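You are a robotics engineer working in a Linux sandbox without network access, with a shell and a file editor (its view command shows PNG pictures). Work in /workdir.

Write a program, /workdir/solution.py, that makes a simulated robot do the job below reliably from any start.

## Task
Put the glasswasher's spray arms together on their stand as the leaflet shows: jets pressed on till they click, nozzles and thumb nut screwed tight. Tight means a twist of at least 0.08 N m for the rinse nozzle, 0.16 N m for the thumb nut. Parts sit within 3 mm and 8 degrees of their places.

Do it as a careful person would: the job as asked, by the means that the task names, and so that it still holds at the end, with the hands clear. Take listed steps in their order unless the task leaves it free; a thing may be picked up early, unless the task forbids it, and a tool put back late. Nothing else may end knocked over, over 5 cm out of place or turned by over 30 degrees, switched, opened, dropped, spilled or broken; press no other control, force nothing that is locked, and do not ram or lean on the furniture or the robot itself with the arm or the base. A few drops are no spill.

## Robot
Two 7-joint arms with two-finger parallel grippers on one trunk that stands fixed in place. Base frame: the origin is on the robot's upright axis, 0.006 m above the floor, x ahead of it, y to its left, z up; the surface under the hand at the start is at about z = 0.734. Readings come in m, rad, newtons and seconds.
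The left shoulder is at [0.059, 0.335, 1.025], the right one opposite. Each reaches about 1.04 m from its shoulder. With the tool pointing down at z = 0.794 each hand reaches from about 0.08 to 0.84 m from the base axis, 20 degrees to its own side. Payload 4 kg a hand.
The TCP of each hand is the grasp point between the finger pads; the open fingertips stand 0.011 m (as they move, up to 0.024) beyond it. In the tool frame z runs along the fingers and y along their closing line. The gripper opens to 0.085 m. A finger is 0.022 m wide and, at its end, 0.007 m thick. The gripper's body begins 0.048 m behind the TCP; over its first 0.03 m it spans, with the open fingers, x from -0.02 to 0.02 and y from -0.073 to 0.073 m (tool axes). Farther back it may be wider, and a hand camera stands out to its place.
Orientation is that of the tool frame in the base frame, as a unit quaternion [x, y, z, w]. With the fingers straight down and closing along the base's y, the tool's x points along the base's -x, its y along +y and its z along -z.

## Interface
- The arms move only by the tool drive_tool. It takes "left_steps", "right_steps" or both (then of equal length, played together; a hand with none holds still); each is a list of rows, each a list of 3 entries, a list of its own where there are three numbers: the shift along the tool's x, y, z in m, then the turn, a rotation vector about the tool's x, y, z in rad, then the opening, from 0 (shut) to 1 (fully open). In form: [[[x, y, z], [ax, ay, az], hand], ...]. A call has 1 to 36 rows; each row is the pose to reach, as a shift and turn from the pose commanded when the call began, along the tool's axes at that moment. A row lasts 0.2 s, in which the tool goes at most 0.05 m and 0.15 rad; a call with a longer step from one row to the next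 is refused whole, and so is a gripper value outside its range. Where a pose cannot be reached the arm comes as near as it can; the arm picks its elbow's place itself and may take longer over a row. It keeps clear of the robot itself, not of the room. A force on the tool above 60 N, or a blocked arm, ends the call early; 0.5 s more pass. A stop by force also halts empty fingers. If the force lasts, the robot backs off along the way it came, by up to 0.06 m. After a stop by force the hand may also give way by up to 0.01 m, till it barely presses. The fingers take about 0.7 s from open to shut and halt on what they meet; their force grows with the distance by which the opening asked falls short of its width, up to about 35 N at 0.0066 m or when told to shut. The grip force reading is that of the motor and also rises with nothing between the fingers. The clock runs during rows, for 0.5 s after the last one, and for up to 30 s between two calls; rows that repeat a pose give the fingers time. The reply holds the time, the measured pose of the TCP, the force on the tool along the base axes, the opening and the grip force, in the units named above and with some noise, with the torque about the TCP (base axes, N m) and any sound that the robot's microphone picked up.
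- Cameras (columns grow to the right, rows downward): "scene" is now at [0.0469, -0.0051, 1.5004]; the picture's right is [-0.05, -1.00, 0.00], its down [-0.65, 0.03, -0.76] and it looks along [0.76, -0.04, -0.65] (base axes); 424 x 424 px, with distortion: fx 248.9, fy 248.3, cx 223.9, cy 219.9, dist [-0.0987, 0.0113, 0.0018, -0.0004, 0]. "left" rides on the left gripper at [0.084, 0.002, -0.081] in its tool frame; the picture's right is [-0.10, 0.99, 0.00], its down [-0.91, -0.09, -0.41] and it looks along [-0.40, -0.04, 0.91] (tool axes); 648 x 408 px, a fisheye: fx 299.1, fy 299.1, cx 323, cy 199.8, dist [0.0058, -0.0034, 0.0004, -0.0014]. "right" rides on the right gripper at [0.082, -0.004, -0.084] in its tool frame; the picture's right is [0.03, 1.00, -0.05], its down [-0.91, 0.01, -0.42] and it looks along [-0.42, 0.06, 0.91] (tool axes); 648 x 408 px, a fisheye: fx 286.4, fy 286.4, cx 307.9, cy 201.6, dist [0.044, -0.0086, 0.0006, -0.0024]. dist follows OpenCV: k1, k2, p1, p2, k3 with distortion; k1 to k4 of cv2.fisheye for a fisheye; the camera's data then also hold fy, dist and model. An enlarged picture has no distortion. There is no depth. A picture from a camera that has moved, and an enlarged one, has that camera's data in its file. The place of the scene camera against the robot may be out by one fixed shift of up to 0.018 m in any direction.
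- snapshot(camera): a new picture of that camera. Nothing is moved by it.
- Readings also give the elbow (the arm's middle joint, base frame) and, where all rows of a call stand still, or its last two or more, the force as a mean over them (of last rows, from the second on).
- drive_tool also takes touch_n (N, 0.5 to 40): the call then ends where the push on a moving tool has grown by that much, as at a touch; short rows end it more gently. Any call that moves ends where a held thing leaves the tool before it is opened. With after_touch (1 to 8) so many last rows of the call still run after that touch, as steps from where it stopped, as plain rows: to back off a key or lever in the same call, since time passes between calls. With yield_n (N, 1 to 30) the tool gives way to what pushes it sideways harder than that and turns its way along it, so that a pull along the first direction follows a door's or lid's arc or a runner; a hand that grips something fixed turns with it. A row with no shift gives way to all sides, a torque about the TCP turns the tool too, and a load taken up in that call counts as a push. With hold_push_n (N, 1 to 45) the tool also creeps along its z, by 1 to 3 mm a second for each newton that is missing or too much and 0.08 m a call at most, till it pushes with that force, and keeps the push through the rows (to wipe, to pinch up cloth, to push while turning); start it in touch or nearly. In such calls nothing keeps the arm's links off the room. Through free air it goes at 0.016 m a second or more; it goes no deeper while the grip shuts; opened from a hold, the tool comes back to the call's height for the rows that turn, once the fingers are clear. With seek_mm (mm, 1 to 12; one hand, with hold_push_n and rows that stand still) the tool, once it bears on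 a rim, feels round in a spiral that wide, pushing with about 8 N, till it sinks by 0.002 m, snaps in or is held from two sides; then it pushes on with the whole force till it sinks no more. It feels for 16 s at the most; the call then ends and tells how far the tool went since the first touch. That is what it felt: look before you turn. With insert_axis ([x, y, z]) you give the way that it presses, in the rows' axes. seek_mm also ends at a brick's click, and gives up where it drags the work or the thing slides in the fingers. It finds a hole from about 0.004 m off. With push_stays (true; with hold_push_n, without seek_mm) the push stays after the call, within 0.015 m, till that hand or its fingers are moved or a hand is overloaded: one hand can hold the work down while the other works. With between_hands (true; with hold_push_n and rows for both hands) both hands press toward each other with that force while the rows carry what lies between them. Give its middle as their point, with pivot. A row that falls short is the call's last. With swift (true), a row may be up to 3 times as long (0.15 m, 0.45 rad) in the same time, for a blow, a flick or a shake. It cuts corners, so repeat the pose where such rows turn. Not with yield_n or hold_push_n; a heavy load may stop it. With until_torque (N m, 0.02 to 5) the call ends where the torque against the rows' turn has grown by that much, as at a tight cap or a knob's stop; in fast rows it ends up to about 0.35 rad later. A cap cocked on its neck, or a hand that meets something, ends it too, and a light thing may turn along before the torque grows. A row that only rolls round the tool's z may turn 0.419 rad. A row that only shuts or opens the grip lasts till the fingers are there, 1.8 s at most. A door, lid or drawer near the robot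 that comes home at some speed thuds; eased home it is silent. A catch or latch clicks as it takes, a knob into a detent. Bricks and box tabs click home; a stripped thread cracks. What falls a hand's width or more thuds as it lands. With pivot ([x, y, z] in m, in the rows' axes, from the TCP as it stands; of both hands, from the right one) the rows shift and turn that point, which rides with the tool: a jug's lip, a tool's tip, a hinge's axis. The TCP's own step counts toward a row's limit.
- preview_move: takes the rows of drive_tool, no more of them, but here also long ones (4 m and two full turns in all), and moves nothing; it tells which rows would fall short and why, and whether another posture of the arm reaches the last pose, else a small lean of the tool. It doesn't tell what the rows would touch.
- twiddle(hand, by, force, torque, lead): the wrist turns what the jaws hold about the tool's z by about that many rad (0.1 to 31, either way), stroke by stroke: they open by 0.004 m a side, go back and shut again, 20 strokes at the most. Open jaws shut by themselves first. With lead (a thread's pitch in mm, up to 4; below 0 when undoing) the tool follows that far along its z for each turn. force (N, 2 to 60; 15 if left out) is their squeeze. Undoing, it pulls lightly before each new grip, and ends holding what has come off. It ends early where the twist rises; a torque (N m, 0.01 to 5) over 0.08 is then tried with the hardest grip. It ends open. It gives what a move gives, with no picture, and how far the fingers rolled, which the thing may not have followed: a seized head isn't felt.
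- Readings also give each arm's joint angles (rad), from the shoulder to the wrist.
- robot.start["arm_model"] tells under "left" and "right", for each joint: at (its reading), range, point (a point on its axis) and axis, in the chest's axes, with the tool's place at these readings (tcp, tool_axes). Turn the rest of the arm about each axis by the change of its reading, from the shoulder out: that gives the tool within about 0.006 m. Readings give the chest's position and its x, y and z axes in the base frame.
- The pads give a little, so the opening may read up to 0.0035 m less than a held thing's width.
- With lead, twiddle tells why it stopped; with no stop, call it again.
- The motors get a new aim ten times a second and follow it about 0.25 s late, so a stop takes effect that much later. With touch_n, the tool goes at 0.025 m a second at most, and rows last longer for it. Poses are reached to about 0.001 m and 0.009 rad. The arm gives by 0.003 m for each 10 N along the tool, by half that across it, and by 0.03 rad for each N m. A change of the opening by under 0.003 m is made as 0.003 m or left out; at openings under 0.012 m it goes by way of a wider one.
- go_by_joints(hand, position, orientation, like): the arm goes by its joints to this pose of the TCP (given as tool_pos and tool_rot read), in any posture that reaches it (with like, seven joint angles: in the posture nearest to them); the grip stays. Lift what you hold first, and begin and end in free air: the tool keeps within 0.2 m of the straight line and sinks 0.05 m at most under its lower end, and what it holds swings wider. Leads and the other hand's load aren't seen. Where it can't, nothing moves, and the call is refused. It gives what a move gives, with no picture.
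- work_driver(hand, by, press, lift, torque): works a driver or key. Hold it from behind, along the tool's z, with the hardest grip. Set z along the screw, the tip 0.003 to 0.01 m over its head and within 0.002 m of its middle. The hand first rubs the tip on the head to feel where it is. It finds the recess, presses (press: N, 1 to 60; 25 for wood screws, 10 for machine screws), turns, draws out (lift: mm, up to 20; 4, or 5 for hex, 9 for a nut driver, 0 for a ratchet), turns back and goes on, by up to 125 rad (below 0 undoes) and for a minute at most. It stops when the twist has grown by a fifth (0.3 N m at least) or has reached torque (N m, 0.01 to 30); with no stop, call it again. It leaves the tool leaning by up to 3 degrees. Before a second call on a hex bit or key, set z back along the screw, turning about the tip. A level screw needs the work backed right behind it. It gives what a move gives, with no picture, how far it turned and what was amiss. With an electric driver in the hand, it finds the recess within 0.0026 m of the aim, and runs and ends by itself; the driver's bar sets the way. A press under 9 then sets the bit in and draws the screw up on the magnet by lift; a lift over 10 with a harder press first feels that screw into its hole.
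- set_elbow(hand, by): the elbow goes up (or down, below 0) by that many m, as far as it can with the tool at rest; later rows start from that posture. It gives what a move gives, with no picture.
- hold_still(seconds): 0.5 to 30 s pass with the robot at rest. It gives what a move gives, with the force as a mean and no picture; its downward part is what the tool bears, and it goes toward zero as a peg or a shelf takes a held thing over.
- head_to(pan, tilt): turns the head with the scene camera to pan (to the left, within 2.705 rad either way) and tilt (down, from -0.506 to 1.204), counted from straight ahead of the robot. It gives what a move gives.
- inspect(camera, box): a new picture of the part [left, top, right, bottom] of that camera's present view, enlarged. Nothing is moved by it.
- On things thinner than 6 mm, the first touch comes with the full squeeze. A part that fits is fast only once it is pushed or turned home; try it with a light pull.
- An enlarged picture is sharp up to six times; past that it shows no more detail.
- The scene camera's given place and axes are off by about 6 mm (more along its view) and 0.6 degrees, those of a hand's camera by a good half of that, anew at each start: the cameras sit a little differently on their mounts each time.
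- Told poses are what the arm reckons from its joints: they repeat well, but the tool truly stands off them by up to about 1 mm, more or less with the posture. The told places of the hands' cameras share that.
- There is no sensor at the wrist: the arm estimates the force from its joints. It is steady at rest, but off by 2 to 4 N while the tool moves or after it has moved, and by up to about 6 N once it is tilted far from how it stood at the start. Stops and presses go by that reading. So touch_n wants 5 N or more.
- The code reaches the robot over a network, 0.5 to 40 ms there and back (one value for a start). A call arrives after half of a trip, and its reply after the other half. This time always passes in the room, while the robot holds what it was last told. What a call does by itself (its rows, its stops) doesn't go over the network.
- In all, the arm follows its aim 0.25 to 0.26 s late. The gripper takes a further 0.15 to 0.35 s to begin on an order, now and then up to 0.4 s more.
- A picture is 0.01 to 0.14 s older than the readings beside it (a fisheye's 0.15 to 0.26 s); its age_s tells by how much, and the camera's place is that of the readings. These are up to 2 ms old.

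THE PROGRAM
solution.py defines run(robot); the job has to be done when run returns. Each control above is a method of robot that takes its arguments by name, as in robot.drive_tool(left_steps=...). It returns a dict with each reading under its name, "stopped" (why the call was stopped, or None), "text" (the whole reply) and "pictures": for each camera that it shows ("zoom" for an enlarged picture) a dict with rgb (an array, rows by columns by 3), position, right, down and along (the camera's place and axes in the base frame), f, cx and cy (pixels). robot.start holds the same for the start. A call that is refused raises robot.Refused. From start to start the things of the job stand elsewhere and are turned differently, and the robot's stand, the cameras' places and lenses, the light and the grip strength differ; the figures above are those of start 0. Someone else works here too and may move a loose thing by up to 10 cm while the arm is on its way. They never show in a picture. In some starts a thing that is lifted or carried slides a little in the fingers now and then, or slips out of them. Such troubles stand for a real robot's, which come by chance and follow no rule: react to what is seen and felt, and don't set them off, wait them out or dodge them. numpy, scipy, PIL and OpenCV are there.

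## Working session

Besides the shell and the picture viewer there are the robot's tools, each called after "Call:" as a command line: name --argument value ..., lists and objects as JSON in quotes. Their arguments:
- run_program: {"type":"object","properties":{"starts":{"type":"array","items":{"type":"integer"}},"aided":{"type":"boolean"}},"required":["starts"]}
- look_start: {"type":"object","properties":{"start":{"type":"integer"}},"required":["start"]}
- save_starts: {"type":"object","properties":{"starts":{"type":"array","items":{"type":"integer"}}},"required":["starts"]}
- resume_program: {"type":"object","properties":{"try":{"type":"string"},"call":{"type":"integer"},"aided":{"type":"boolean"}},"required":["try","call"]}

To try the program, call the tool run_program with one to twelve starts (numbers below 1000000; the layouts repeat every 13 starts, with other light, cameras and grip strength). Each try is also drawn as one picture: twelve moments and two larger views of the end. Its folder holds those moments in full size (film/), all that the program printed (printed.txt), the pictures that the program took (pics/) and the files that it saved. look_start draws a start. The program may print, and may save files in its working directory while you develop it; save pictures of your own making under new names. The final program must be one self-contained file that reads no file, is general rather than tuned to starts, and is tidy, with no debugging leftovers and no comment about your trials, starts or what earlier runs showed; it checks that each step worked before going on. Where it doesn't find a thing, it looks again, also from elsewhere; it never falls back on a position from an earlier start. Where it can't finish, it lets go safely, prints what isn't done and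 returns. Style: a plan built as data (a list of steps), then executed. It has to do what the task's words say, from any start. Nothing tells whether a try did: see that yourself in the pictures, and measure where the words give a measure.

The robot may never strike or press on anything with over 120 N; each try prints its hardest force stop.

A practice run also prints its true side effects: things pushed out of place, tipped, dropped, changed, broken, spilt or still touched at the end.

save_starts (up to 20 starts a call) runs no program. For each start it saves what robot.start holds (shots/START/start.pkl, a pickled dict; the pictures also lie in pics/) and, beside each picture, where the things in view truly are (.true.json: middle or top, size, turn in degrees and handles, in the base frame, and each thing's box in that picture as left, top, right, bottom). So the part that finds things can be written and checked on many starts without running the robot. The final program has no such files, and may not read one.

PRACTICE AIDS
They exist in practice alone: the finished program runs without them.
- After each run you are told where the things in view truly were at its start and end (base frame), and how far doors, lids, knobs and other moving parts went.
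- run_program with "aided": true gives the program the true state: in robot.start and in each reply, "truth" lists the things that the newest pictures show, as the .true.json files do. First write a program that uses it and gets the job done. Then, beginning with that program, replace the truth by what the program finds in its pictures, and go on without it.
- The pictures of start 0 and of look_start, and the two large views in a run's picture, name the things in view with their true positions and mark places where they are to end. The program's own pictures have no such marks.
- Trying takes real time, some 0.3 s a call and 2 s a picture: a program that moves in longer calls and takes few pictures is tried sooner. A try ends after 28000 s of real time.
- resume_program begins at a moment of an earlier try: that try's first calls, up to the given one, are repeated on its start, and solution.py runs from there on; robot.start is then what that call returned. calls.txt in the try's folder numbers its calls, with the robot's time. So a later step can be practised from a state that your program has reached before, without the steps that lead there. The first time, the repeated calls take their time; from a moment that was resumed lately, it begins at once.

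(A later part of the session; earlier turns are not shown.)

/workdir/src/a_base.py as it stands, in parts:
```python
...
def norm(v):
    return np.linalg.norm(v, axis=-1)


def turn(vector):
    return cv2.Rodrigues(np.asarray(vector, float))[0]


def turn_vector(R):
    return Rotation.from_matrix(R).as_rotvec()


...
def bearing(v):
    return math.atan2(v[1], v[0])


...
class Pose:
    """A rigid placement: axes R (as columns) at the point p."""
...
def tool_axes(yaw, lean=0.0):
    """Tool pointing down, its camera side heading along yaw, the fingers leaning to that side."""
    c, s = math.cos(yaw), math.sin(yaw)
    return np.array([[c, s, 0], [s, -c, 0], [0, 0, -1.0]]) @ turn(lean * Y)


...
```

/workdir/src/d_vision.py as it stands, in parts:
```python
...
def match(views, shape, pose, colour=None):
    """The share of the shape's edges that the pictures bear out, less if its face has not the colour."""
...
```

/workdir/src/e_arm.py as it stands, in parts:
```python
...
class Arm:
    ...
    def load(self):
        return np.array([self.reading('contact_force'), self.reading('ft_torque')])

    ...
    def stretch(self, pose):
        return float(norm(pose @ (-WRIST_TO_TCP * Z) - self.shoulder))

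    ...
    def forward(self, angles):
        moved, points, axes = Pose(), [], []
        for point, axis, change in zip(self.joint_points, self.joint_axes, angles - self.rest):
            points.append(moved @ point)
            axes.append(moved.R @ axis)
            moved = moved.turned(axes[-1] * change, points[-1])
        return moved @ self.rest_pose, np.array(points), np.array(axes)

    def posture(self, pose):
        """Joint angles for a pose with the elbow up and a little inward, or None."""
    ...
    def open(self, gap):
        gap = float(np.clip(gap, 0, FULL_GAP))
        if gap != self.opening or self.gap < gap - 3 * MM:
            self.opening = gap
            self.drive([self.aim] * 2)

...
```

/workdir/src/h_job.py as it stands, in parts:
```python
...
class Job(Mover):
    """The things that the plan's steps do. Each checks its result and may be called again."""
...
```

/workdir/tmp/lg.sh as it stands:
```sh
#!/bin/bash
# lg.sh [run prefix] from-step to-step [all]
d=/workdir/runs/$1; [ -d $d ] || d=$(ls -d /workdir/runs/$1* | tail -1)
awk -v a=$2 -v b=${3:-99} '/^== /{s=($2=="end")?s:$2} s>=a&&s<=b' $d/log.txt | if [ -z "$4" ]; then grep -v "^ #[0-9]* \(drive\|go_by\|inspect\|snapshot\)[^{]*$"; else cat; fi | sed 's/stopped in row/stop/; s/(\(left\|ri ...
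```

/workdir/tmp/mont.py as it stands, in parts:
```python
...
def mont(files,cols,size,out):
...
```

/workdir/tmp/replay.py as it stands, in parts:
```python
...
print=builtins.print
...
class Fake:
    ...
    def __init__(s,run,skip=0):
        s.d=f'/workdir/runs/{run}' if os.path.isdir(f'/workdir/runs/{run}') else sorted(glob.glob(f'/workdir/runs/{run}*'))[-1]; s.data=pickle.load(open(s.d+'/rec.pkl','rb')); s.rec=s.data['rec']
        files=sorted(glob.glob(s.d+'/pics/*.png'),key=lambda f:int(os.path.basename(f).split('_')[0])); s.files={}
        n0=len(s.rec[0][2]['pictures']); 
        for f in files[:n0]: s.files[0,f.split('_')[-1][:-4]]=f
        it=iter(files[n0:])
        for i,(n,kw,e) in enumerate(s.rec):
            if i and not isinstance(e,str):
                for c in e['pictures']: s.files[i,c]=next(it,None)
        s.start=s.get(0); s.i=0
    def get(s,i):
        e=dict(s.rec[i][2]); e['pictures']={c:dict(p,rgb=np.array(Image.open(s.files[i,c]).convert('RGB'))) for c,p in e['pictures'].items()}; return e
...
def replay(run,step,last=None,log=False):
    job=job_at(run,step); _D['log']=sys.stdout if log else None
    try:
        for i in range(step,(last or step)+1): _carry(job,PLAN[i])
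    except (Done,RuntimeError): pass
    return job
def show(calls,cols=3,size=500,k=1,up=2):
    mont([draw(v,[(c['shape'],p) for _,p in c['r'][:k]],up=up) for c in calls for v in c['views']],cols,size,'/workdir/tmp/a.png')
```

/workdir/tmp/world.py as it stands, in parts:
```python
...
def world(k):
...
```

```bash
cd /workdir && cat > tmp/w2.py <<'E'
exec(open('/workdir/tmp/replay.py').read())
S=[]
for run in ['030_start1','030_start12','030_start8','030_start4','028_start9']:
    f=Fake(run); job=Job(f); prev=f.rec[0][2]
    for n,kw,e in f.rec[1:]:
        if isinstance(e,str) or 't' not in e: continue
        if n=='set_elbow' and run[:3]=='030' and len(S)<700:
            h=kw['hand']; print('set',h[0],'%.2f->%.2f dz %.3f'%(prev[h+'_joint angles'][2],e[h+'_joint angles'][2],e[h+'_elbow'][2]-prev[h+'_elbow'][2]),end=' | ')
        if n=='drive_tool' and not e['stopped']:
            h='left' if 'left_steps' in kw else 'right'; arm=[a for a in job.arms if a.side==h][0]
            q0,q1=np.array(prev[h+'_joint angles']),np.array(e[h+'_joint angles'])
            S.append((arm,q0,kw[h+'_steps'],q1))
        prev=e
S=[s for s in S if abs(s[1]-s[3]).max()>.3]; print(len(S)); print(S[0][0].limits.T)
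S=S[::3]
def pred(arm,q,rows,w):
    q=q.copy(); P=arm.forward(q)[0]
    for sh,tv,_ in rows:
        g=P@Pose(sh,turn(tv))
        for _ in range(2):
            now,points,axes=arm.forward(q); miss=np.r_[g.p-now.p,turn_vector(g.R@now.R.T)]
            J=np.vstack([np.cross(axes,now.p-points).T,axes.T]); q+=w*(J.T@np.linalg.solve((J*w)@J.T+1e-5*np.eye(6),miss))
    return q
E=np.array([(s[3][2]-s[1][2],pred(*s[:3],np.ones(7))[2]-s[1][2],s[1][2],len(s[2])) for s in S])
print(np.std(E[:,0]),np.std(E[:,0]-E[:,1])); print(E[np.argsort(-abs(E[:,0]-E[:,1]))[:10]].round(2).tolist())
E
python3 tmp/w2.py
```

```text
set r -0.12->-0.12 dz 0.000 | set r -1.11->-0.07 dz 0.085 | set r -0.72->-0.12 dz 0.036 | set r -0.29->-0.10 dz 0.006 | set r -0.26->-0.26 dz -0.000 | set r -0.75->-0.15 dz 0.033 | 488
[[-3.0543 -2.1991 -3.0543  0.0349 -3.0543 -2.042  -3.0543]
 [ 3.0543  2.1991  3.0543  2.5307  3.0543  2.042   3.0543]]
1.1134850300028052 0.1458231101536999
[[-1.93, -0.86, 1.57, 16.0], [-1.9, -0.86, 1.58, 16.0], [-1.9, -0.86, 1.58, 16.0], [-1.93, -1.61, 1.41, 16.0], [-1.93, -1.66, 1.41, 16.0], [-1.87, -1.76, 1.34, 16.0], [1.57, 1.47, 0.0, 16.0], [-1.84, -1.75, 1.35, 16.0], [-1.86, -1.76, 1.32, 16.0], [1.55, 1.46, 0.03, 16.0]]
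```

```bash
cd /workdir && cat > tmp/w3.py <<'E'
exec(open('/workdir/tmp/world.py').read())
job=world(1); arm=job.arms[0]
for p,lean in [((.55,-.38,.8),.54),((.68,-.07,.9),.66),((.68,-.3,.8),.15),((.7,.1,.84),.66),((.5,-.3,.9),.54)]:
    P=Pose(p,tool_axes(arm.bearing(np.array(p))+.4,lean)); out=[]
    for a,b in [(-.1,.2),(-.1,.4),(-.1,.7),(1.2,.7)]:
        ELBOW_IN=a; qa=arm.posture(P); ELBOW_IN=b; qb=arm.posture(P)
        out.append(((arm.forward((qa+qb)/2)[0].p-P.p)*1000).round(0))
    e=[]
    for ELBOW_IN in (-.2,0,.3,.6,1.,1.4): e.append(arm.forward(arm.posture(P))[1][3].round(2)[1])
    print(f'{arm.stretch(P):.2f}',*out,np.array(e))
E
python3 tmp/w3.py; grep -c "go_by_joints REFUSED" runs/030*/log.txt | tr '\n' ' '; grep -A2 "#303 " runs/030_start13/log.txt | cut -c1-150; grep -B2 -A2 blocked runs/030_start3/log.txt | cut -c1-200
```

```text
0.35 [ 1. -1. -2.] [ 1. -2. -5.] [  1.  -4. -13.] [-3. -4. -9.] [-0.44 -0.4  -0.35 -0.3  -0.21 -0.14]
0.52 [-2. -1. -5.] [ -6.  -4. -12.] [-14. -10. -30.] [ -1.  -7. -12.] [-0.3  -0.27 -0.22 -0.17 -0.1  -0.03]
0.58 [-3. -0. -3.] [-9. -1. -9.] [-22.  -7. -22.] [-8. -7. -9.] [-0.36 -0.33 -0.28 -0.23 -0.16 -0.12]
0.60 [-3. -2. -5.] [ -6.  -6. -14.] [-13. -17. -35.] [  2.  -9. -10.] [-0.21 -0.18 -0.13 -0.09 -0.03  0.01]
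0.33 [-1. -0. -2.] [-3. -0. -4.] [ -7.  -1. -11.] [-3. -1. -7.] [-0.37 -0.35 -0.32 -0.29 -0.23 -0.15]
runs/030_start1/log.txt:0 runs/030_start10/log.txt:0 runs/030_start11/log.txt:0 runs/030_start12/log.txt:0 runs/030_start13/log.txt:2 runs/030_start2/log.txt:0 runs/030_start3/log.txt:0 runs/030_start4/log.txt:0 runs/030_start5/log.txt:0 runs/030_start6/log.txt:0 runs/030_start7/log.txt:1 runs/030_start8/log.txt:0  #303 go_by_joints REFUSED it found no way there; nothing moved
 #304 drive r n=16 t=507 p=[404.4 -166.3 985.1] F=[1 -0 1] gap=84.8 q3=-0.09 q4=1.97 q7=-0.6 ey=-0.31   
 #305 set_e r n=0 t=507 p=[404.5 -166.6 985.4] F=[1 -0 1] gap=84.8 q3=-0.08 q4=1.97 q7=-0.6 ey=-0.31 {'by': 0.2}  
 #306 drive l n=2 t=517 p=[697.0 -248.2 822.4] F=[0 4 25] gap=18.0 q3=0.03 q4=0.70 q7=0.1 ey=0.07   
 #307 drive l n=2 t=518 p=[697.0 -249.6 820.3] F=[1 3 28] gap=18.0 q3=0.02 q4=0.70 q7=0.1 ey=0.07   
 #308 drive l n=2 t=519 p=[699.1 -248.0 822.7] F=[0 2 4] gap=18.5 q3=0.03 q4=0.71 q7=0.1 ey=0.07  {'heard': 'snap'} stopped in row 2 (left hand): the arm was blocked (hand on something outside); the c
 #309 drive l n=3 t=520 p=[692.2 -247.1 823.2] F=[3 0 3] gap=18.0 q3=0.03 q4=0.66 q7=0.1 ey=0.07   
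 #310 drive l n=2 t=522 p=[689.8 -248.1 822.2] F=[1 -2 3] gap=30.0 q3=0.03 q4=0.65 q7=0.1 ey=0.07   
```

```bash
cd /workdir && tmp/lg.sh 030_start4 12 12 all | head -52 | sed 's/q4=.*ey=[-0-9.]*//'
```

```text
== 12 put on nozzle 1 (call 370, t 655, cpu 41, wall 672)
 choose_grasp 7.5 right lean 0.30->0.30 at [-5 0 29] twist -0.02->-0.05 stretch 0.547->0.675 tilt 0.0->0.0
 choose_grasp 8.9 left lean 0.42->0.42 at [-7 0 29] twist 0.40->0.02 stretch 0.580->0.698 tilt 0.0->0.0
 #371 drive r n=3 t=657 p=[687.5 14.1 949.1] F=[-0 0 -1] gap=85.2 q3=0.33  
 #372 go_by r n=0 t=660 p=[698.0 -316.7 948.6] F=[1 0 -1] gap=85.2 q3=0.16  
 #373 drive r n=14 t=663 p=[697.9 -316.7 796.4] F=[0 1 1] gap=85.2 q3=0.12  
 #374 drive r n=2 t=665 p=[697.9 -316.7 796.5] F=[0 1 1] gap=32.1 q3=0.12  
 #375 inspect [264, 176, 380, 292]
 search check_loose [0.74 0.23]
 check_loose nozzle err[0.5 0.7 -0.0] tilt 0.0/0
 #376 drive r n=3 t=666 p=[697.6 -316.7 792.8] F=[1 -1 0] gap=32.1 q3=0.12  
 #377 drive r n=10 t=669 p=[697.6 -317.0 762.8] F=[1 1 2] gap=32.1 q3=0.10  {'touch_n': 8} 
 #378 drive r n=2 t=670 p=[697.5 -318.2 762.8] F=[1 1 2] gap=20.1 q3=0.10  
 #379 drive r n=4 t=672 p=[697.8 -317.6 783.3] F=[-1 -0 1] gap=20.1 q3=0.11  
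 #380 drive r n=16 t=676 p=[724.6 -134.8 868.4] F=[-0 -1 0] gap=20.1 q3=0.10  
 #381 drive r n=5 t=677 p=[729.9 -95.7 880.0] F=[1 -1 -0] gap=20.1 q3=0.10  
 #382 inspect [94, 88, 414, 408]
 search check_held [0.52 0.52 0.52 0.51]
 check_held 0.52 d[-0.2 -0.1 0.1] r[0.0 0.3 -0.0] nozzle err[-0.4 -0.4 -0.8] tilt 0.4/0
 search track [0.48 0.17]
 search track_arm [0.56 0.55 0.53]
 search track_arm [0.41 0.40 0.10]
 track [685.4 -53.7 728.9] 75.6 stand err[-1.6 0.3 -1.2] yaw 0.6 tilt 0.0/0; rel 0.2 wash arm err[0.0 -0.1 0.3] yaw -0.2 tilt 0.4/0; rel -87.3 rinse arm err[-1.1 -0.3 -1.7] yaw 1.3 tilt 5.0/0
 #383 drive r n=7 t=680 p=[749.8 -55.4 875.8] F=[-0 0 1] gap=20.1 q3=0.12  
 #384 inspect [258, 139, 436, 317]
 search check_held [0.58 0.58 0.58 0.58]
 check_held 0.58 d[0.3 0.3 0.1] r[0.0 -0.1 0.0] nozzle err[-0.1 0.2 0.2] tilt 0.3/0
 search track [0.48 0.28]
 search track_arm [0.54 0.53 0.53]
 search track_arm [0.44 0.38 0.13]
 track [685.4 -53.7 728.9] 75.6 stand err[-1.6 0.3 -1.2] yaw 0.6 tilt 0.0/0; rel 0.2 wash arm err[0.0 -0.1 0.4] yaw -0.2 tilt 0.5/0; rel -87.6 rinse arm err[-0.4 -1.1 -1.3] yaw 1.0 tilt 1.4/0
 sight [775.2 -74.0 835.5] moved [0.1 0.1 0.4]
 #385 drive r n=5 t=683 p=[770.1 -75.9 876.3] F=[1 1 0] gap=20.1 q3=0.11  
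 #386 drive r n=2 t=684 p=[771.3 -76.4 871.2] F=[1 -0 0] gap=20.1 q3=0.11  
 #387 drive r n=2 t=685 p=[771.5 -76.1 866.8] F=[0 -0 0] gap=20.1 q3=0.11  
 #388 drive r n=17 t=688 p=[770.7 -75.2 855.6] F=[1 -0 3] gap=20.1 q3=0.10  {'touch_n': 7} stop 12 : touch
 #389 drive r n=6 t=690 p=[771.4 -75.5 874.5] F=[-1 0 2] gap=20.1 q3=0.11  
 #390 drive r n=7 t=692 p=[729.9 -95.4 881.6] F=[3 1 0] gap=20.1 q3=0.10  
 #391 inspect [94, 86, 416, 408]
 search check_held [0.56 0.55 0.55 0.55]
 check_held 0.54 d[-0.8 -0.4 0.1] r[0.0 -1.5 0.0] nozzle err[-0.7 -0.5 0.1] tilt 1.5/4
 search track [0.51 0.34]
 search track_arm [0.56 0.54 0.49]
 search track_arm [0.44 0.35 0.08]
 track [684.8 -53.1 728.8] 75.0 stand err[-2.2 0.9 -1.3] yaw 0.0 tilt 0.0/0; rel 0.7 wash arm err[-0.3 0.1 0.0] yaw -0.2 tilt 0.5/0; rel -88.6 rinse arm err[-1.4 0.1 -2.1] yaw -0.5 tilt 2.2/0
 #392 drive r n=6 t=695 p=[750.2 -56.2 876.4] F=[1 0 2] gap=20.1 q3=0.12  
 #393 inspect [259, 139, 437, 317]
 search check_held [0.64 0.64 0.64 0.63]
 check_held 0.63 d[0.2 -0.1 0.2] r[-0.0 -1.1 -0.0] nozzle err[-0.5 -0.5 -0.0] tilt 1.3/3
 search track [0.47 0.29]
 search track_arm [0.56 0.56 0.56]
 search track_arm [0.43 0.13 0.11]
```

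```bash
cd /workdir && cat > tmp/n1.py <<'E'
import pickle,glob,re,sys,numpy as np
pat,kind=sys.argv[1:3]
N={'nozzle':('rinse nozzle','rinse arm',95,22),'jet':('wash jet','wash arm',0,27)}[kind]
for d in sorted(glob.glob(f'runs/{pat}*/rec.pkl')):
    D=pickle.load(open(d,'rb')); rec=D['rec']; L=open(d[:-7]+'log.txt').read().split('\n'); on=False; tip=None; out=[]
    s=D['states'][max(D['states'])][1]['bench'][1]*1000
    for l in L:
        if l.startswith('== '): on=kind in l and 'screw' not in l
        if not on: continue
        m=re.match(r'\s+sight \[(.*?)\]',l)
        if m: tip=np.array(m[1].split(),float)
        m=re.match(r" #(\d+) drive (\w).*'touch_n': 7",l)
        if m and tip is not None:
            i=int(m[1]); h={'l':'left','r':'right'}[m[2]]; e0,e=rec[i-1][2],rec[i][2]
            def g(e,n):
                c=[t for t in e['truth'] if t['name']==n]; return c and min(c,key=lambda t:np.linalg.norm(np.array(t['centre'])-e[h+'_tool_pos']))
            p,a,a0=g(e,N[0]),g(e,N[1]),g(e0,N[1])
            if not(p and a): continue
            v=(np.array(p['centre'])-a['centre'])*1000; r=np.hypot(*v[:2]); x=N[2] or (120 if r>90 else 65)
            out.append(f"#{i} sunk {(e0[h+'_tool_pos'][2]-e[h+'_tool_pos'][2])*1000-3:.1f} dr {r-x*s:.0f} dz {v[2]:.0f} tilt {a0['tilt']}>{a['tilt']},{p['tilt']}")
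    print(d[5:-8],f's={s:.2f}',' | '.join(out[:int(sys.argv[3])]))
E
python3 tmp/n1.py 030 nozzle 4; python3 tmp/n1.py 028_start9 nozzle 4;python3 tmp/n1.py 023 nozzle 4; python3 -c "
import pickle;r=pickle.load(open('runs/030_start4/rec.pkl','rb'))['rec']
for i in (387,388,389): print([t for t in r[i][2]['truth'] if 'rinse' in t['name']])"
```

```text
030_start1 s=0.92 
030_start10 s=0.98 
030_start11 s=0.99 #406 sunk 6.3 dr 0 dz 12 tilt 0>4,4 | #437 sunk 7.8 dr 1 dz 13 tilt 0>3,3 | #446 sunk 5.4 dr 1 dz 13 tilt 0>3,3 | #455 sunk 7.3 dr 1 dz 13 tilt 0>4,4
030_start12 s=1.00 #389 sunk 6.9 dr 1 dz 11 tilt 0>4,4 | #398 sunk 6.2 dr 1 dz 12 tilt 0>4,4 | #407 sunk 9.0 dr 1 dz 12 tilt 0>4,4 | #436 sunk 6.9 dr 0 dz 12 tilt 0>3,3
030_start13 s=1.08 #399 sunk 12.2 dr 0 dz 12 tilt 0>4,4 | #422 sunk 19.3 dr -1 dz 12 tilt 4>4,4
030_start2 s=1.03 #341 sunk 9.8 dr 0 dz 11 tilt 0>4,4 | #350 sunk 7.5 dr 0 dz 13 tilt 0>3,3 | #359 sunk 7.9 dr -2 dz 15 tilt 0>4,1 | #388 sunk 8.7 dr 0 dz 11 tilt 0>4,4
030_start3 s=1.02 #379 sunk 6.8 dr 2 dz 12 tilt 0>3,4 | #388 sunk 8.8 dr 1 dz 12 tilt 0>4,4 | #397 sunk 7.3 dr 1 dz 12 tilt 0>3,3 | #426 sunk 8.1 dr 1 dz 15 tilt 0>2,2
030_start4 s=0.95 #388 sunk 8.2 dr 1 dz 11 tilt 0>3,3 | #397 sunk 9.3 dr 1 dz 12 tilt 0>3,3 | #406 sunk 5.8 dr -0 dz 11 tilt 0>3,3 | #435 sunk 3.7 dr -0 dz 11 tilt 0>3,3
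030_start5 s=1.00 
030_start6 s=1.00 #383 sunk 8.3 dr 0 dz 13 tilt 0>3,3 | #392 sunk 6.9 dr 1 dz 13 tilt 0>3,2 | #401 sunk 8.6 dr 1 dz 12 tilt 0>4,4 | #430 sunk 7.5 dr -1 dz 13 tilt 0>3,3
030_start7 s=1.07 
030_start8 s=0.98 #297 sunk 7.3 dr 0 dz 13 tilt 0>3,3 | #306 sunk 6.6 dr -0 dz 13 tilt 0>2,2 | #315 sunk 10.3 dr -0 dz 11 tilt 0>4,4 | #366 sunk 15.8 dr 1 dz 11 tilt 3>4,4
028_start9 s=1.01 #345 sunk 7.0 dr 1 dz 11 tilt 0>4,4 | #354 sunk 9.1 dr 1 dz 11 tilt 0>4,4 | #376 sunk 16.9 dr 2 dz 11 tilt 3>4,4
023_start0 s=1.07 #101 sunk 10.6 dr 0 dz 12 tilt 0>4,4 | #123 sunk 17.9 dr 1 dz 12 tilt 4>3,3
[{'name': 'rinse arm', 'centre': [0.687, -0.054, 0.825], 'size': [0.225, 0.033, 0.021], 'yaw': 167.0, 'tilt': 0, 'foot_top_z': [0.815, 0.836]}, {'name': 'rinse nozzle', 'centre': [0.776, -0.075, 0.848], 'size': [0.02, 0.02, 0.02], 'yaw': -109.0, 'tilt': 0, 'foot_top_z': [0.838, 0.858]}, {'name': 'rinse nozzle', 'centre': [0.755, 0.237, 0.744], 'size': [0.02, 0.02, 0.02], 'yaw': -82.0, 'tilt': 0, 'foot_top_z': [0.734, 0.754]}]
[{'name': 'rinse arm', 'centre': [0.687, -0.054, 0.826], 'size': [0.225, 0.033, 0.021], 'yaw': 167.0, 'tilt': 3, 'foot_top_z': [0.809, 0.843]}, {'name': 'rinse nozzle', 'centre': [0.776, -0.074, 0.837], 'size': [0.02, 0.02, 0.02], 'yaw': -108.0, 'tilt': 3, 'foot_top_z': [0.827, 0.848]}, {'name': 'rinse nozzle', 'centre': [0.755, 0.237, 0.744], 'size': [0.02, 0.02, 0.02], 'yaw': -82.0, 'tilt': 0, 'foot_top_z': [0.734, 0.754]}]
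[{'name': 'rinse arm', 'centre': [0.687, -0.054, 0.825], 'size': [0.225, 0.033, 0.021], 'yaw': 167.0, 'tilt': 0, 'foot_top_z': [0.815, 0.836]}, {'name': 'rinse nozzle', 'centre': [0.776, -0.074, 0.856], 'size': [0.02, 0.02, 0.02], 'yaw': -107.0, 'tilt': 4, 'foot_top_z': [0.845, 0.867]}, {'name': 'rinse nozzle', 'centre': [0.755, 0.237, 0.744], 'size': [0.02, 0.02, 0.02], 'yaw': -82.0, 'tilt': 0, 'foot_top_z': [0.734, 0.754]}]
```

```bash
cd /workdir && tmp/lg.sh 030_start10 6 6 all | sed 's/q3=.*ey=[-0-9.]*//' | grep -v "search\|inspect" | sed -n '16,72p' | cut -c1-150; for d in runs/030*; do echo -n "${d:14}: "; grep -B1 "'snap'" $d/log.txt | grep -v "snap\|^--" | sed 's/.*F=\[[-0-9]* [-0-9]* \([-0-9]*\)\].*/\1/' | tr '\n' ' '; done
```

```text
 check_held 0.51 d[-0.8 0.3 -0.4] r[0.0 0.3 -0.0] jet err[-0.5 0.5 0.1] tilt 0.2/0
 track [606.3 -482.7 744.4] 82.7 stand err[0.3 1.3 0.3] yaw -1.3 tilt 0.0/0; rel 1.6 wash arm err[0.5 1.2 0.4] yaw 0.3 tilt 0.3/0
 #124 drive r n=7 t=223 p=[573.0 -599.7 851.0] F=[1 -0 -3] gap=17.7  
 check_held 0.80 d[0.1 -0.5 0.0] r[-0.0 0.2 0.0] jet err[-0.3 0.6 0.1] tilt 0.2/1
 track [606.3 -481.8 744.0] 85.3 stand err[0.3 2.2 -0.1] yaw 1.3 tilt 0.0/0; rel -1.2 wash arm err[0.3 1.1 0.6] yaw 0.1 tilt 0.5/0
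 sight [594.6 -600.3 806.1] moved [0.3 -0.1 0.8]
 #126 drive r n=5 t=226 p=[592.5 -600.2 846.7] F=[1 1 -2] gap=17.7  
 #127 drive r n=2 t=227 p=[592.8 -600.0 841.4] F=[1 1 -2] gap=17.7  
 #128 drive r n=2 t=228 p=[592.8 -600.0 837.9] F=[0 1 -2] gap=17.7  
 #129 drive r n=19 t=231 p=[593.9 -599.2 821.1] F=[0 1 2] gap=17.7  {'touch_n': 7} stop 17 : touch
 #130 drive r n=2 t=232 p=[594.1 -599.3 820.1] F=[-1 1 5] gap=17.7  
 #131 drive r n=2 t=233 p=[594.2 -599.2 819.7] F=[-1 -0 7] gap=17.7  
 #132 drive r n=2 t=234 p=[595.1 -599.5 819.3] F=[-2 1 11] gap=17.7  
 #133 drive r n=2 t=235 p=[595.7 -599.3 818.6] F=[-2 2 13] gap=17.7  
 #134 drive r n=2 t=236 p=[596.5 -599.4 818.2] F=[-2 2 16] gap=17.7  
 #135 drive r n=2 t=237 p=[597.1 -599.6 817.4] F=[-2 2 20] gap=17.7  
 #136 drive r n=2 t=238 p=[597.0 -601.1 815.9] F=[-2 2 22] gap=17.7  
 #137 drive r n=2 t=239 p=[597.5 -602.9 813.5] F=[-2 1 24] gap=17.7  
 #138 drive r n=2 t=240 p=[597.4 -604.9 811.3] F=[-1 -3 23] gap=17.7  
 #139 drive r n=2 t=241 p=[597.4 -606.3 809.1] F=[-2 -4 23] gap=17.7  
 #140 drive r n=10 t=243 p=[593.4 -599.6 820.2] F=[2 2 2] gap=17.7  
 #141 drive r n=2 t=245 p=[593.0 -599.6 819.7] F=[-0 1 -2] gap=29.3  
 #142 drive r n=4 t=246 p=[593.0 -599.6 846.2] F=[1 -1 -3] gap=29.3  
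 #143 drive r n=2 t=248 p=[593.0 -599.6 846.0] F=[1 -1 -2] gap=85.1  
 #144 drive r n=5 t=250 p=[593.3 -599.4 864.4] F=[1 0 -2] gap=85.1  
 track [605.7 -481.3 744.5] 83.7 stand err[-0.3 2.7 0.4] yaw -0.3 tilt 0.0/0; rel 1.5 wash arm err[-0.6 1.1 0.4] yaw 0.3 tilt 1.3/0
 heights_on [0.9]jet err[-0.6 0.7 -1.1] tilt 1.3/0
 choose_stance right lean 0.00 swing 0.1
 #146 drive r n=2 t=252 p=[593.2 -599.4 864.3] F=[1 0 -2] gap=42.0  
 #147 drive r n=6 t=254 p=[593.1 -599.7 964.2] F=[-1 -1 -2] gap=42.0  
 #148 go_by r n=0 t=257 p=[534.8 -639.4 964.6] F=[1 -0 -1] gap=42.0  
 #149 drive r n=10 t=260 p=[535.1 -639.3 860.9] F=[-0 -2 -1] gap=42.0  
 track [606.6 -480.5 744.4] 84.2 stand err[0.6 3.5 0.2] yaw 0.2 tilt 0.0/0; rel 1.1 wash arm err[0.5 1.5 0.3] yaw 0.3 tilt 0.5/0
 #151 drive r n=8 t=262 p=[596.8 -598.4 859.9] F=[-0 -1 -2] gap=42.0  
 track [606.5 -480.4 744.6] 84.9 stand err[0.5 3.6 0.4] yaw 0.9 tilt 0.0/0; rel 0.3 wash arm err[0.7 0.6 1.2] yaw 0.2 tilt 1.9/0
 sight [596.9 -599.2 818.4] moved [0.1 0.0 0.3]
 #153 drive r n=2 t=265 p=[596.4 -598.4 859.8] F=[1 -1 -2] gap=0.0  
 #154 drive r n=4 t=266 p=[597.2 -599.2 866.0] F=[1 1 -1] gap=0.0  
 #155 drive r n=28 t=272 p=[597.2 -599.6 833.6] F=[0 -0 0] gap=0.0  {'touch_n': 7} stop 27 : touch
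 #156 drive r n=2 t=273 p=[597.3 -599.8 833.1] F=[-0 -0 4] gap=0.0  
 #157 drive r n=2 t=274 p=[597.9 -599.9 832.5] F=[-1 -0 7] gap=0.0  
 #158 drive r n=2 t=275 p=[598.4 -600.0 832.0] F=[-1 -0 10] gap=0.0  
 #159 drive r n=2 t=276 p=[599.7 -600.3 831.5] F=[-2 0 14] gap=0.0  
 #160 drive r n=2 t=277 p=[599.8 -600.3 831.1] F=[-2 1 16] gap=0.0  
 #161 drive r n=2 t=278 p=[600.2 -600.2 830.4] F=[-2 1 19] gap=0.0  
 #162 drive r n=2 t=278 p=[600.6 -600.6 829.1] F=[-2 1 23] gap=0.0  
 #163 drive r n=2 t=279 p=[600.8 -602.6 826.9] F=[-2 -1 23] gap=0.0  
 #164 drive r n=2 t=280 p=[601.0 -604.2 825.5] F=[-2 -2 24] gap=0.0  
 #165 drive r n=2 t=281 p=[601.2 -606.1 823.4] F=[-2 -2 25] gap=0.0  
 #166 drive r n=2 t=282 p=[600.9 -607.8 820.6] F=[-2 -6 25] gap=0.0  
 #167 drive r n=11 t=285 p=[597.4 -599.3 833.3] F=[0 -0 2] gap=0.0  
 #168 drive r n=8 t=287 p=[597.0 -599.1 860.6] F=[0 -1 -3] gap=0.0  
 #169 drive r n=2 t=289 p=[597.0 -599.0 860.4] F=[0 -1 -3] gap=84.7  
 #170 drive r n=6 t=291 p=[597.0 -636.9 878.2] F=[-0 1 -1] gap=84.7  
 track [605.4 -479.7 744.4] 84.2 stand err[-0.6 4.3 0.3] yaw 0.2 tilt 0.0/0; rel 0.6 wash arm err[-0.7 1.7 0.4] yaw -0.3 tilt 0.6/0
 heights_on [0.3]jet err[-0.7 1.2 -2.8] tilt 0.6/0
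!! click on jet 1: the jet does not click
1: 10: 11: 16 19 20 24 12: 22 28 17 26 13: 13 27 8 19 2: 15 12 16 15 3: 22 17 22 28 4: 20 23 18 23 5: 20 10 13 13 6: 12 19 22 15 7: 8: 22 27 10 20 
```

```bash
cd /workdir
grep -h "identify\|make_out" runs/030*/log.txt | awk '{print}' | python3 -c "
import sys,re,collections
T=collections.defaultdict(list);F=collections.defaultdict(list)
for l in sys.stdin:
    m=re.match(r'\s+(\w+) ([\d.]+) ([a-z ]+?) (?:err\[(.*?)\].*?tilt ([\d.]+)/(\d+))?',l)
    if not m: print(l);continue
    ok=m[4] and max(abs(float(x)) for x in m[4].split())<6
    if ok and abs(float(m[5])-float(m[6]))>15: print('WRONG TILT',l.strip()[:150])
    elif not ok and float(m[2])>.4: print('FALSE',l.strip()[:150])
    (T if ok else F)[m[3]].append(float(m[2]))
for k in T: print(k,len(T[k]),sorted(T[k])[:8],'false',len(F[k]),sorted(F[k])[-4:])
" | head -60; grep -h "    calibrate" runs/030_start{5,2,12,7}/log.txt
```

```text
      search make_out_arm [0.57 0.56 0.56 0.56 0.54]

FALSE make_out_arm 0.55 rinse arm err[-0.1 -0.4 1.1] yaw 0.1 tilt 0.0/0 tilt 0.00
      search make_out_arm [0.52 0.51 0.51 0.50 0.48]

FALSE make_out_arm 0.51 wash arm err[0.3 -0.2 1.3] yaw 0.0 tilt 0.0/0 tilt 0.00
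FALSE identify 0.49 jet err[-128.6 -199.7 -2.1] tilt 90.0/0 [519 -30 759] | jet.0:.08 jet3.1:.14 jet.5:.44 jet1.6:.49
      search make_out_arm [0.55 0.54 0.53 0.53 0.53]

FALSE make_out_arm 0.53 rinse arm err[0.1 0.2 -0.2] yaw -0.1 tilt 0.0/0 tilt 0.00
      search make_out_arm [0.60 0.60 0.60 0.60 0.60]

FALSE make_out_arm 0.60 wash arm err[0.1 0.3 -0.6] yaw -0.5 tilt 0.0/0 tilt 0.00
      search make_out_arm [0.55 0.54 0.53 0.50 0.41]

FALSE make_out_arm 0.55 rinse arm err[2.0 0.9 0.0] yaw -0.1 tilt 0.0/0 tilt 0.00
FALSE identify 0.56 nozzle err[-191.0 -275.7 -3.4] tilt 146.1/0 [418 -607 755] | jet.0:.35 jet3.1:.44 noz.0:.37 noz3.1:.41 jet.5:.62 jet1.6:.42 noz.5:.50 no
FALSE identify 0.51 jet err[-191.8 -153.4 -3.9] tilt 90.0/0 [441 -568 753] | jet.0:.25 jet3.1:.25 jet.5:.27 jet1.6:.51
      search make_out_arm [0.62 0.62 0.62 0.60 0.55]

FALSE make_out_arm 0.61 wash arm err[-0.1 1.3 0.3] yaw 0.0 tilt 0.0/0 tilt 0.00
FALSE identify 0.48 bush err[-128.1 268.6 -5.9] tilt 90.0/0 [530 121 760] | bus.0:.21 bus.5:.37 bus1.6:.48
      search make_out_arm [0.54 0.54 0.54 0.54 0.51]

FALSE make_out_arm 0.54 rinse arm err[-0.5 -0.3 0.0] yaw -0.0 tilt 0.0/0 tilt 0.00
      search make_out_arm [0.46 0.46 0.46 0.45 0.45]

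FALSE make_out_arm 0.46 wash arm err[0.7 0.7 -0.8] yaw 0.3 tilt 0.0/0 tilt 0.00
      search make_out_arm [0.63 0.63 0.63 0.63 0.63]

FALSE make_out_arm 0.61 wash arm err[0.3 1.7 -1.7] yaw 0.1 tilt 0.0/0 tilt 0.00
FALSE identify 0.46 sleeve err[-187.5 805.5 0.4] tilt 28.6/0 [556 443 754] | sle.0:.24 nut.0:.25 nut3.1:.28 sle.5:.51 sle1.6:.42 nut.5:.41 nut1.6:.29
FALSE identify 0.48 nut err[-206.5 489.5 4.0] tilt 90.0/0 [512 68 752] | nut.0:.27 nut3.1:.27 nut.5:.45 nut1.6:.48
      search make_out_arm [0.49 0.49 0.49 0.47 0.47]

FALSE make_out_arm 0.45 rinse arm err[-0.2 -0.8 -0.4] yaw 0.1 tilt 0.0/0 tilt 0.00
FALSE identify 0.41 bush err[414.4 126.4 5.9] tilt 90.0/0 [961 -186 751] | bus.0:.15 bus.5:.19 bus1.6:.41
      search make_out_arm [0.50 0.49 0.49 0.49 0.47]

FALSE make_out_arm 0.48 rinse arm err[0.6 -0.2 -0.4] yaw -0.2 tilt 0.0/0 tilt 0.00
      search make_out_arm [0.60 0.60 0.60 0.60 0.59]

FALSE make_out_arm 0.60 wash arm err[0.5 0.1 -1.5] yaw 0.2 tilt 0.0/0 tilt 0.00
FALSE identify 0.87 nozzle err[59.1 123.6 -109.9] tilt 180.0/0 [747 -5 750] | noz.0:.75 noz3.1:.87
      search make_out_arm [0.58 0.58 0.55 0.55 0.54]

FALSE make_out_arm 0.52 rinse arm err[0.5 -0.8 -0.1] yaw -0.3 tilt 0.0/0 tilt 0.00
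      search make_out_arm [0.58 0.58 0.58 0.58 0.56]

FALSE make_out_arm 0.58 wash arm err[-0.1 1.0 -0.6] yaw 0.0 tilt 0.0/0 tilt 0.00
FALSE identify 0.46 bush err[-154.4 580.2 -17.5] tilt 90.0/73 [532 396 762] | bus.0:.17 bus.5:.34 bus1.6:.46
      search make_out_arm [0.55 0.55 0.55 0.55 0.54]

FALSE make_out_arm 0.54 rinse arm err[0.7 0.5 -1.4] yaw 0.2 tilt 0.0/0 tilt 0.00
FALSE identify 0.48 jet err[-148.8 -250.4 -5.5] tilt 90.0/0 [555 -480 737] | jet.0:.15 jet3.1:.15 jet.5:.46 jet1.6:.48
      search make_out_arm [0.58 0.57 0.57 0.57 0.56]

FALSE make_out_arm 0.57 wash arm err[-0.7 0.5 -2.1] yaw -0.1 tilt 0.0/0 tilt 0.00
      search make_out_arm [0.62 0.62 0.61 0.61 0.61]

    calibrate right bush [3.8 -0.0 -2.4] [0.13 -0.19 0.03] size 0.9974 table 0.7494
    calibrate left jet [0.2 4.2 2.1] [0.09 -0.30 0.03] size 0.9974 table 0.7494
    calibrate left wash arm [-0.4 0.4 -0.2] [0.23 -0.11 -0.00] size 1.0251 table 0.7393
    calibrate right bush [-0.6 -2.2 3.2] [0.40 -0.21 0.03] size 1.0251 table 0.7393
    calibrate left wash arm [-1.4 1.7 -3.1] [-0.01 -0.24 -0.00] size 1.0020 table 0.7361
    calibrate right bush [6.4 0.7 -7.5] [-0.19 0.03 -0.02] size 1.0020 table 0.7361
    calibrate left wash arm [-2.5 1.3 9.2] [-0.06 0.05 0.01] size 1.0747 table 0.7407
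    calibrate right bush [3.2 -0.5 -2.0] [0.13 0.42 0.01] size 1.0747 table 0.7407
```

```bash
cd /workdir && cat > tmp/i1.py <<'E'
import sys,re,collections,glob
T=collections.defaultdict(list);F=collections.defaultdict(list)
for f in sorted(glob.glob(f'runs/{sys.argv[1]}*/log.txt')):
  for l in open(f):
    if l.startswith(' #'): n=l.split()[0]
    m=re.match(r'\s+identify ([\d.]+) (\w+) (?:err\[(.*?)\].*?tilt ([\d.]+)/(\d+))?',l)
    if not m: continue
    ok=m[3] and max(abs(float(x)) for x in m[3].split())<6; tag=f[14:-8]+n; s=float(m[1])
    if ok and abs(float(m[4])-float(m[5]))>15 and not(m[2] in('bush','sleeve') and abs(180-float(m[4])-float(m[5]))<15): print('TILT',tag,l.strip()[9:130])
    elif not ok and s>.42: print('FALSE',tag,m[1],m[2],m[4],end='; ')
    (T if ok else F)[m[2],float(m[4] or 0)>10].append(s)
print()
for k in sorted({*T,*F}): print(k,len(T[k]),sorted(T[k])[:8],'false',len(F[k]),sorted(F[k])[-4:])
E
python3 tmp/i1.py 030
```

```text
FALSE 1#130 0.49 jet 90.0; FALSE 11#74 0.56 nozzle 146.1; FALSE 11#75 0.51 jet 90.0; FALSE 11#134 0.48 bush 90.0; FALSE 13#72 0.46 sleeve 28.6; FALSE 13#73 0.48 nut 90.0; FALSE 2#659 0.87 nozzle 180.0; FALSE 3#117 0.46 bush 90.0; FALSE 4#74 0.48 jet 90.0; FALSE 5#86 0.62 sleeve 90.0; FALSE 5#412 0.45 nut 28.6; FALSE 5#495 0.67 sleeve 90.0; FALSE 5#524 0.46 sleeve 90.0; FALSE 6#72 0.66 nut 90.0; FALSE 6#490 0.82 nozzle 0.0; FALSE 6#560 0.51 nozzle 146.1; FALSE 7#75 0.51 jet 90.0; 
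('bush', False) 41 [0.63, 0.64, 0.66, 0.7, 0.7, 0.7, 0.71, 0.71] false 1 [0.2]
('bush', True) 0 [] false 10 [0.38, 0.41, 0.46, 0.48]
('jet', False) 53 [0.28, 0.28, 0.78, 0.78, 0.79, 0.8, 0.81, 0.84] false 1 [0.16]
('jet', True) 0 [] false 14 [0.48, 0.49, 0.51, 0.51]
('nozzle', False) 30 [0.69, 0.69, 0.7, 0.72, 0.73, 0.73, 0.73, 0.73] false 3 [0.0, 0.0, 0.82]
('nozzle', True) 0 [] false 6 [0.38, 0.51, 0.56, 0.87]
('nut', False) 12 [0.52, 0.63, 0.64, 0.67, 0.69, 0.69, 0.7, 0.7] false 0 []
('nut', True) 0 [] false 4 [0.36, 0.45, 0.48, 0.66]
('sleeve', False) 12 [0.72, 0.79, 0.79, 0.82, 0.82, 0.82, 0.84, 0.85] false 2 [0.0, 0.22]
('sleeve', True) 0 [] false 6 [0.46, 0.46, 0.62, 0.67]
```

```bash
cd /workdir && cat > tmp/v.py <<'E'
"""v.py run:call,call ... -> tmp/a.png"""
exec(open('/workdir/tmp/replay.py').read())
ims=[]
for a in sys.argv[3:]:
    run,cs=a.split(':'); f=Fake(run)
    for c in cs.split(','):
        im=list(f.get(int(c))['pictures'].values())[0]['rgb'].copy(); cv2.putText(im,run[9:]+'#'+c,(5,40),0,1.3,(255,0,0),3); ims.append(im)
mont(ims,int(sys.argv[1]),int(sys.argv[2]),'/workdir/tmp/a.png')
E
python3 tmp/v.py 5 260 030_start1:130 030_start11:74,75,134 030_start13:72,73 030_start2:659 030_start3:117 030_start4:74 030_start5:86,495 030_start6:72,490,560 030_start7:75
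```

```text
(no output)
```

View /workdir/tmp/a.png

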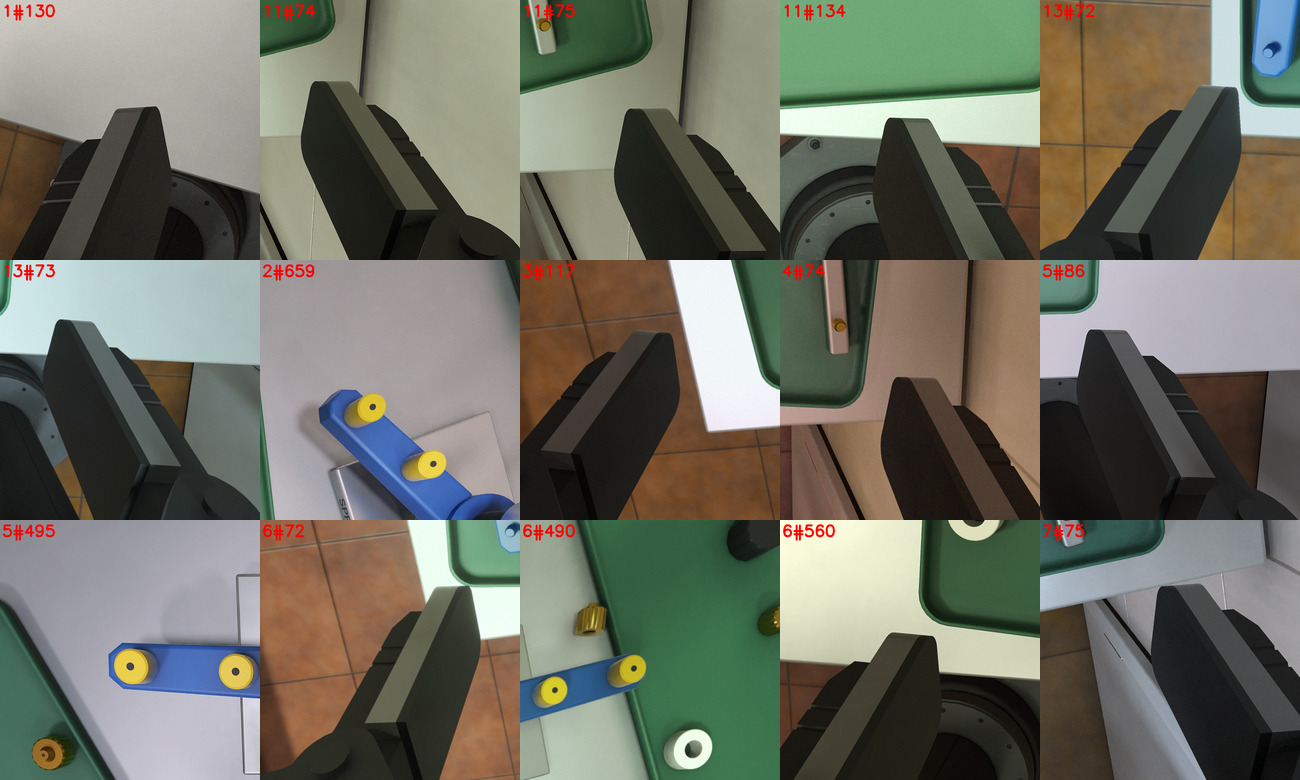

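```bash
cd /workdir && for k in 2 5 11 12; do echo "-- $k"; grep -B14 -m2 "the stand is not where" runs/030_start$k/log.txt | grep "search track \|    track \|candidates\|!!\|inspect" | cut -c1-125; done; for k in 2 3 4 5 6 8 10 11 12 13; do echo -n "$k: "; grep "search track " runs/030_start$k/log.txt | sed 's/.*\[\([0-9.]*\).*/\1/' | sort -n | awk '{a[NR]=$1}END{print NR,a[1],a[int(NR/20)+1],a[int(NR/5)],a[int(NR/2)]}'; done
```

```text
-- 2
    track [699.3 -29.4 739.6] 85.0 stand err[0.3 -0.4 0.3] yaw 1.0 tilt 0.0/0; rel -1.3 wash arm err[0.4 -0.6 -0.2] yaw 0.7 t
 #623 inspect [111, 0, 519, 408]
      search track [0.26 0.18]
    candidates None r=26 0.14 0.09 0.09 0.08 0.06
!! put on nozzle 2: the stand is not where it was seen
-- 5
 #389 inspect [52, 44, 406, 398]
      search track [0.49 0.49]
    track [716.9 10.4 749.2] 64.8 stand err[1.9 0.4 2.0] yaw 0.8 tilt 0.0/0; rel -4.9 wash arm err[1.5 1.5 1.0] yaw -0.1 tilt
 #391 inspect [196, 143, 404, 351]
      search track [0.32 0.31]
    candidates None r=26 0.13 0.08 0.08 0.08 0.08
!! click on jet 4: the stand is not where it was seen
 #426 inspect [56, 46, 408, 398]
      search track [0.43 0.39]
    track [717.3 11.9 749.2] 64.3 stand err[2.3 1.9 2.0] yaw 0.3 tilt 0.0/0; rel -4.4 wash arm err[1.5 2.1 1.3] yaw -0.1 tilt
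 #428 inspect [196, 145, 404, 353]
      search track [0.32 0.31]
    candidates None r=25 0.12 0.11 0.09 0.08 0.06
!! click on jet 4: the stand is not where it was seen
-- 11
    track [705.8 -95.4 744.4] 86.0 stand err[-1.2 0.6 0.6] yaw 1.0 tilt 0.0/0; rel -1.3 wash arm err[-0.6 -0.0 -0.1] yaw -0.3
 #409 inspect [159, 60, 507, 408]
      search track [0.22 0.10]
    candidates None r=26 0.18 0.16 0.11 0.09 0.07
!! put on nozzle 1: the stand is not where it was seen
 #496 inspect [148, 60, 496, 408]
      search track [0.48 0.45]
    track [705.9 -95.8 744.1] 86.0 stand err[-0.1 0.2 0.3] yaw 1.0 tilt 0.0/0; rel -1.3 wash arm err[-0.0 0.4 0.0] yaw 0.7 ti
 #498 inspect [195, 120, 401, 326]
      search track [0.31 0.30]
    candidates None r=26 0.19 0.15 0.15 0.13 0.12
!! put on nozzle 1: the stand is not where it was seen
-- 12
 #501 inspect [163, 0, 521, 358]
      search track [0.40 0.40]
    track [721.5 -136.2 736.3] 64.0 stand err[1.5 -0.2 0.4] yaw 0.0 tilt 0.0/0; rel 0.6 wash arm err[0.4 -0.7 0.7] yaw -0.4 t
 #503 inspect [290, 142, 480, 332]
      search track [0.32 0.17]
    candidates None r=26 0.07 0.07 0.06 0.04 0.04
!! put on nozzle 2: the stand is not where it was seen
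 #526 inspect [163, 0, 519, 356]
      search track [0.42 0.42]
    track [721.5 -136.6 736.4] 64.0 stand err[1.5 -0.6 0.5] yaw 0.0 tilt 0.0/0; rel 0.5 wash arm err[0.5 -0.8 0.7] yaw -0.5 t
 #528 inspect [289, 143, 481, 335]
      search track [0.30 0.15]
    candidates None r=26 0.07 0.07 0.07 0.06 0.05
!! put on nozzle 2: the stand is not where it was seen
2: 79 0.06 0.40 0.47 0.53
3: 70 0.44 0.48 0.50 0.53
4: 70 0.43 0.44 0.46 0.49
5: 60 0.32 0.36 0.48 0.55
6: 65 0.40 0.42 0.47 0.50
8: 57 0.41 0.45 0.48 0.52
10: 38 0.51 0.53 0.56 0.58
11: 72 0.22 0.40 0.43 0.48
12: 68 0.30 0.30 0.42 0.47
13: 55 0.37 0.42 0.47 0.54
```

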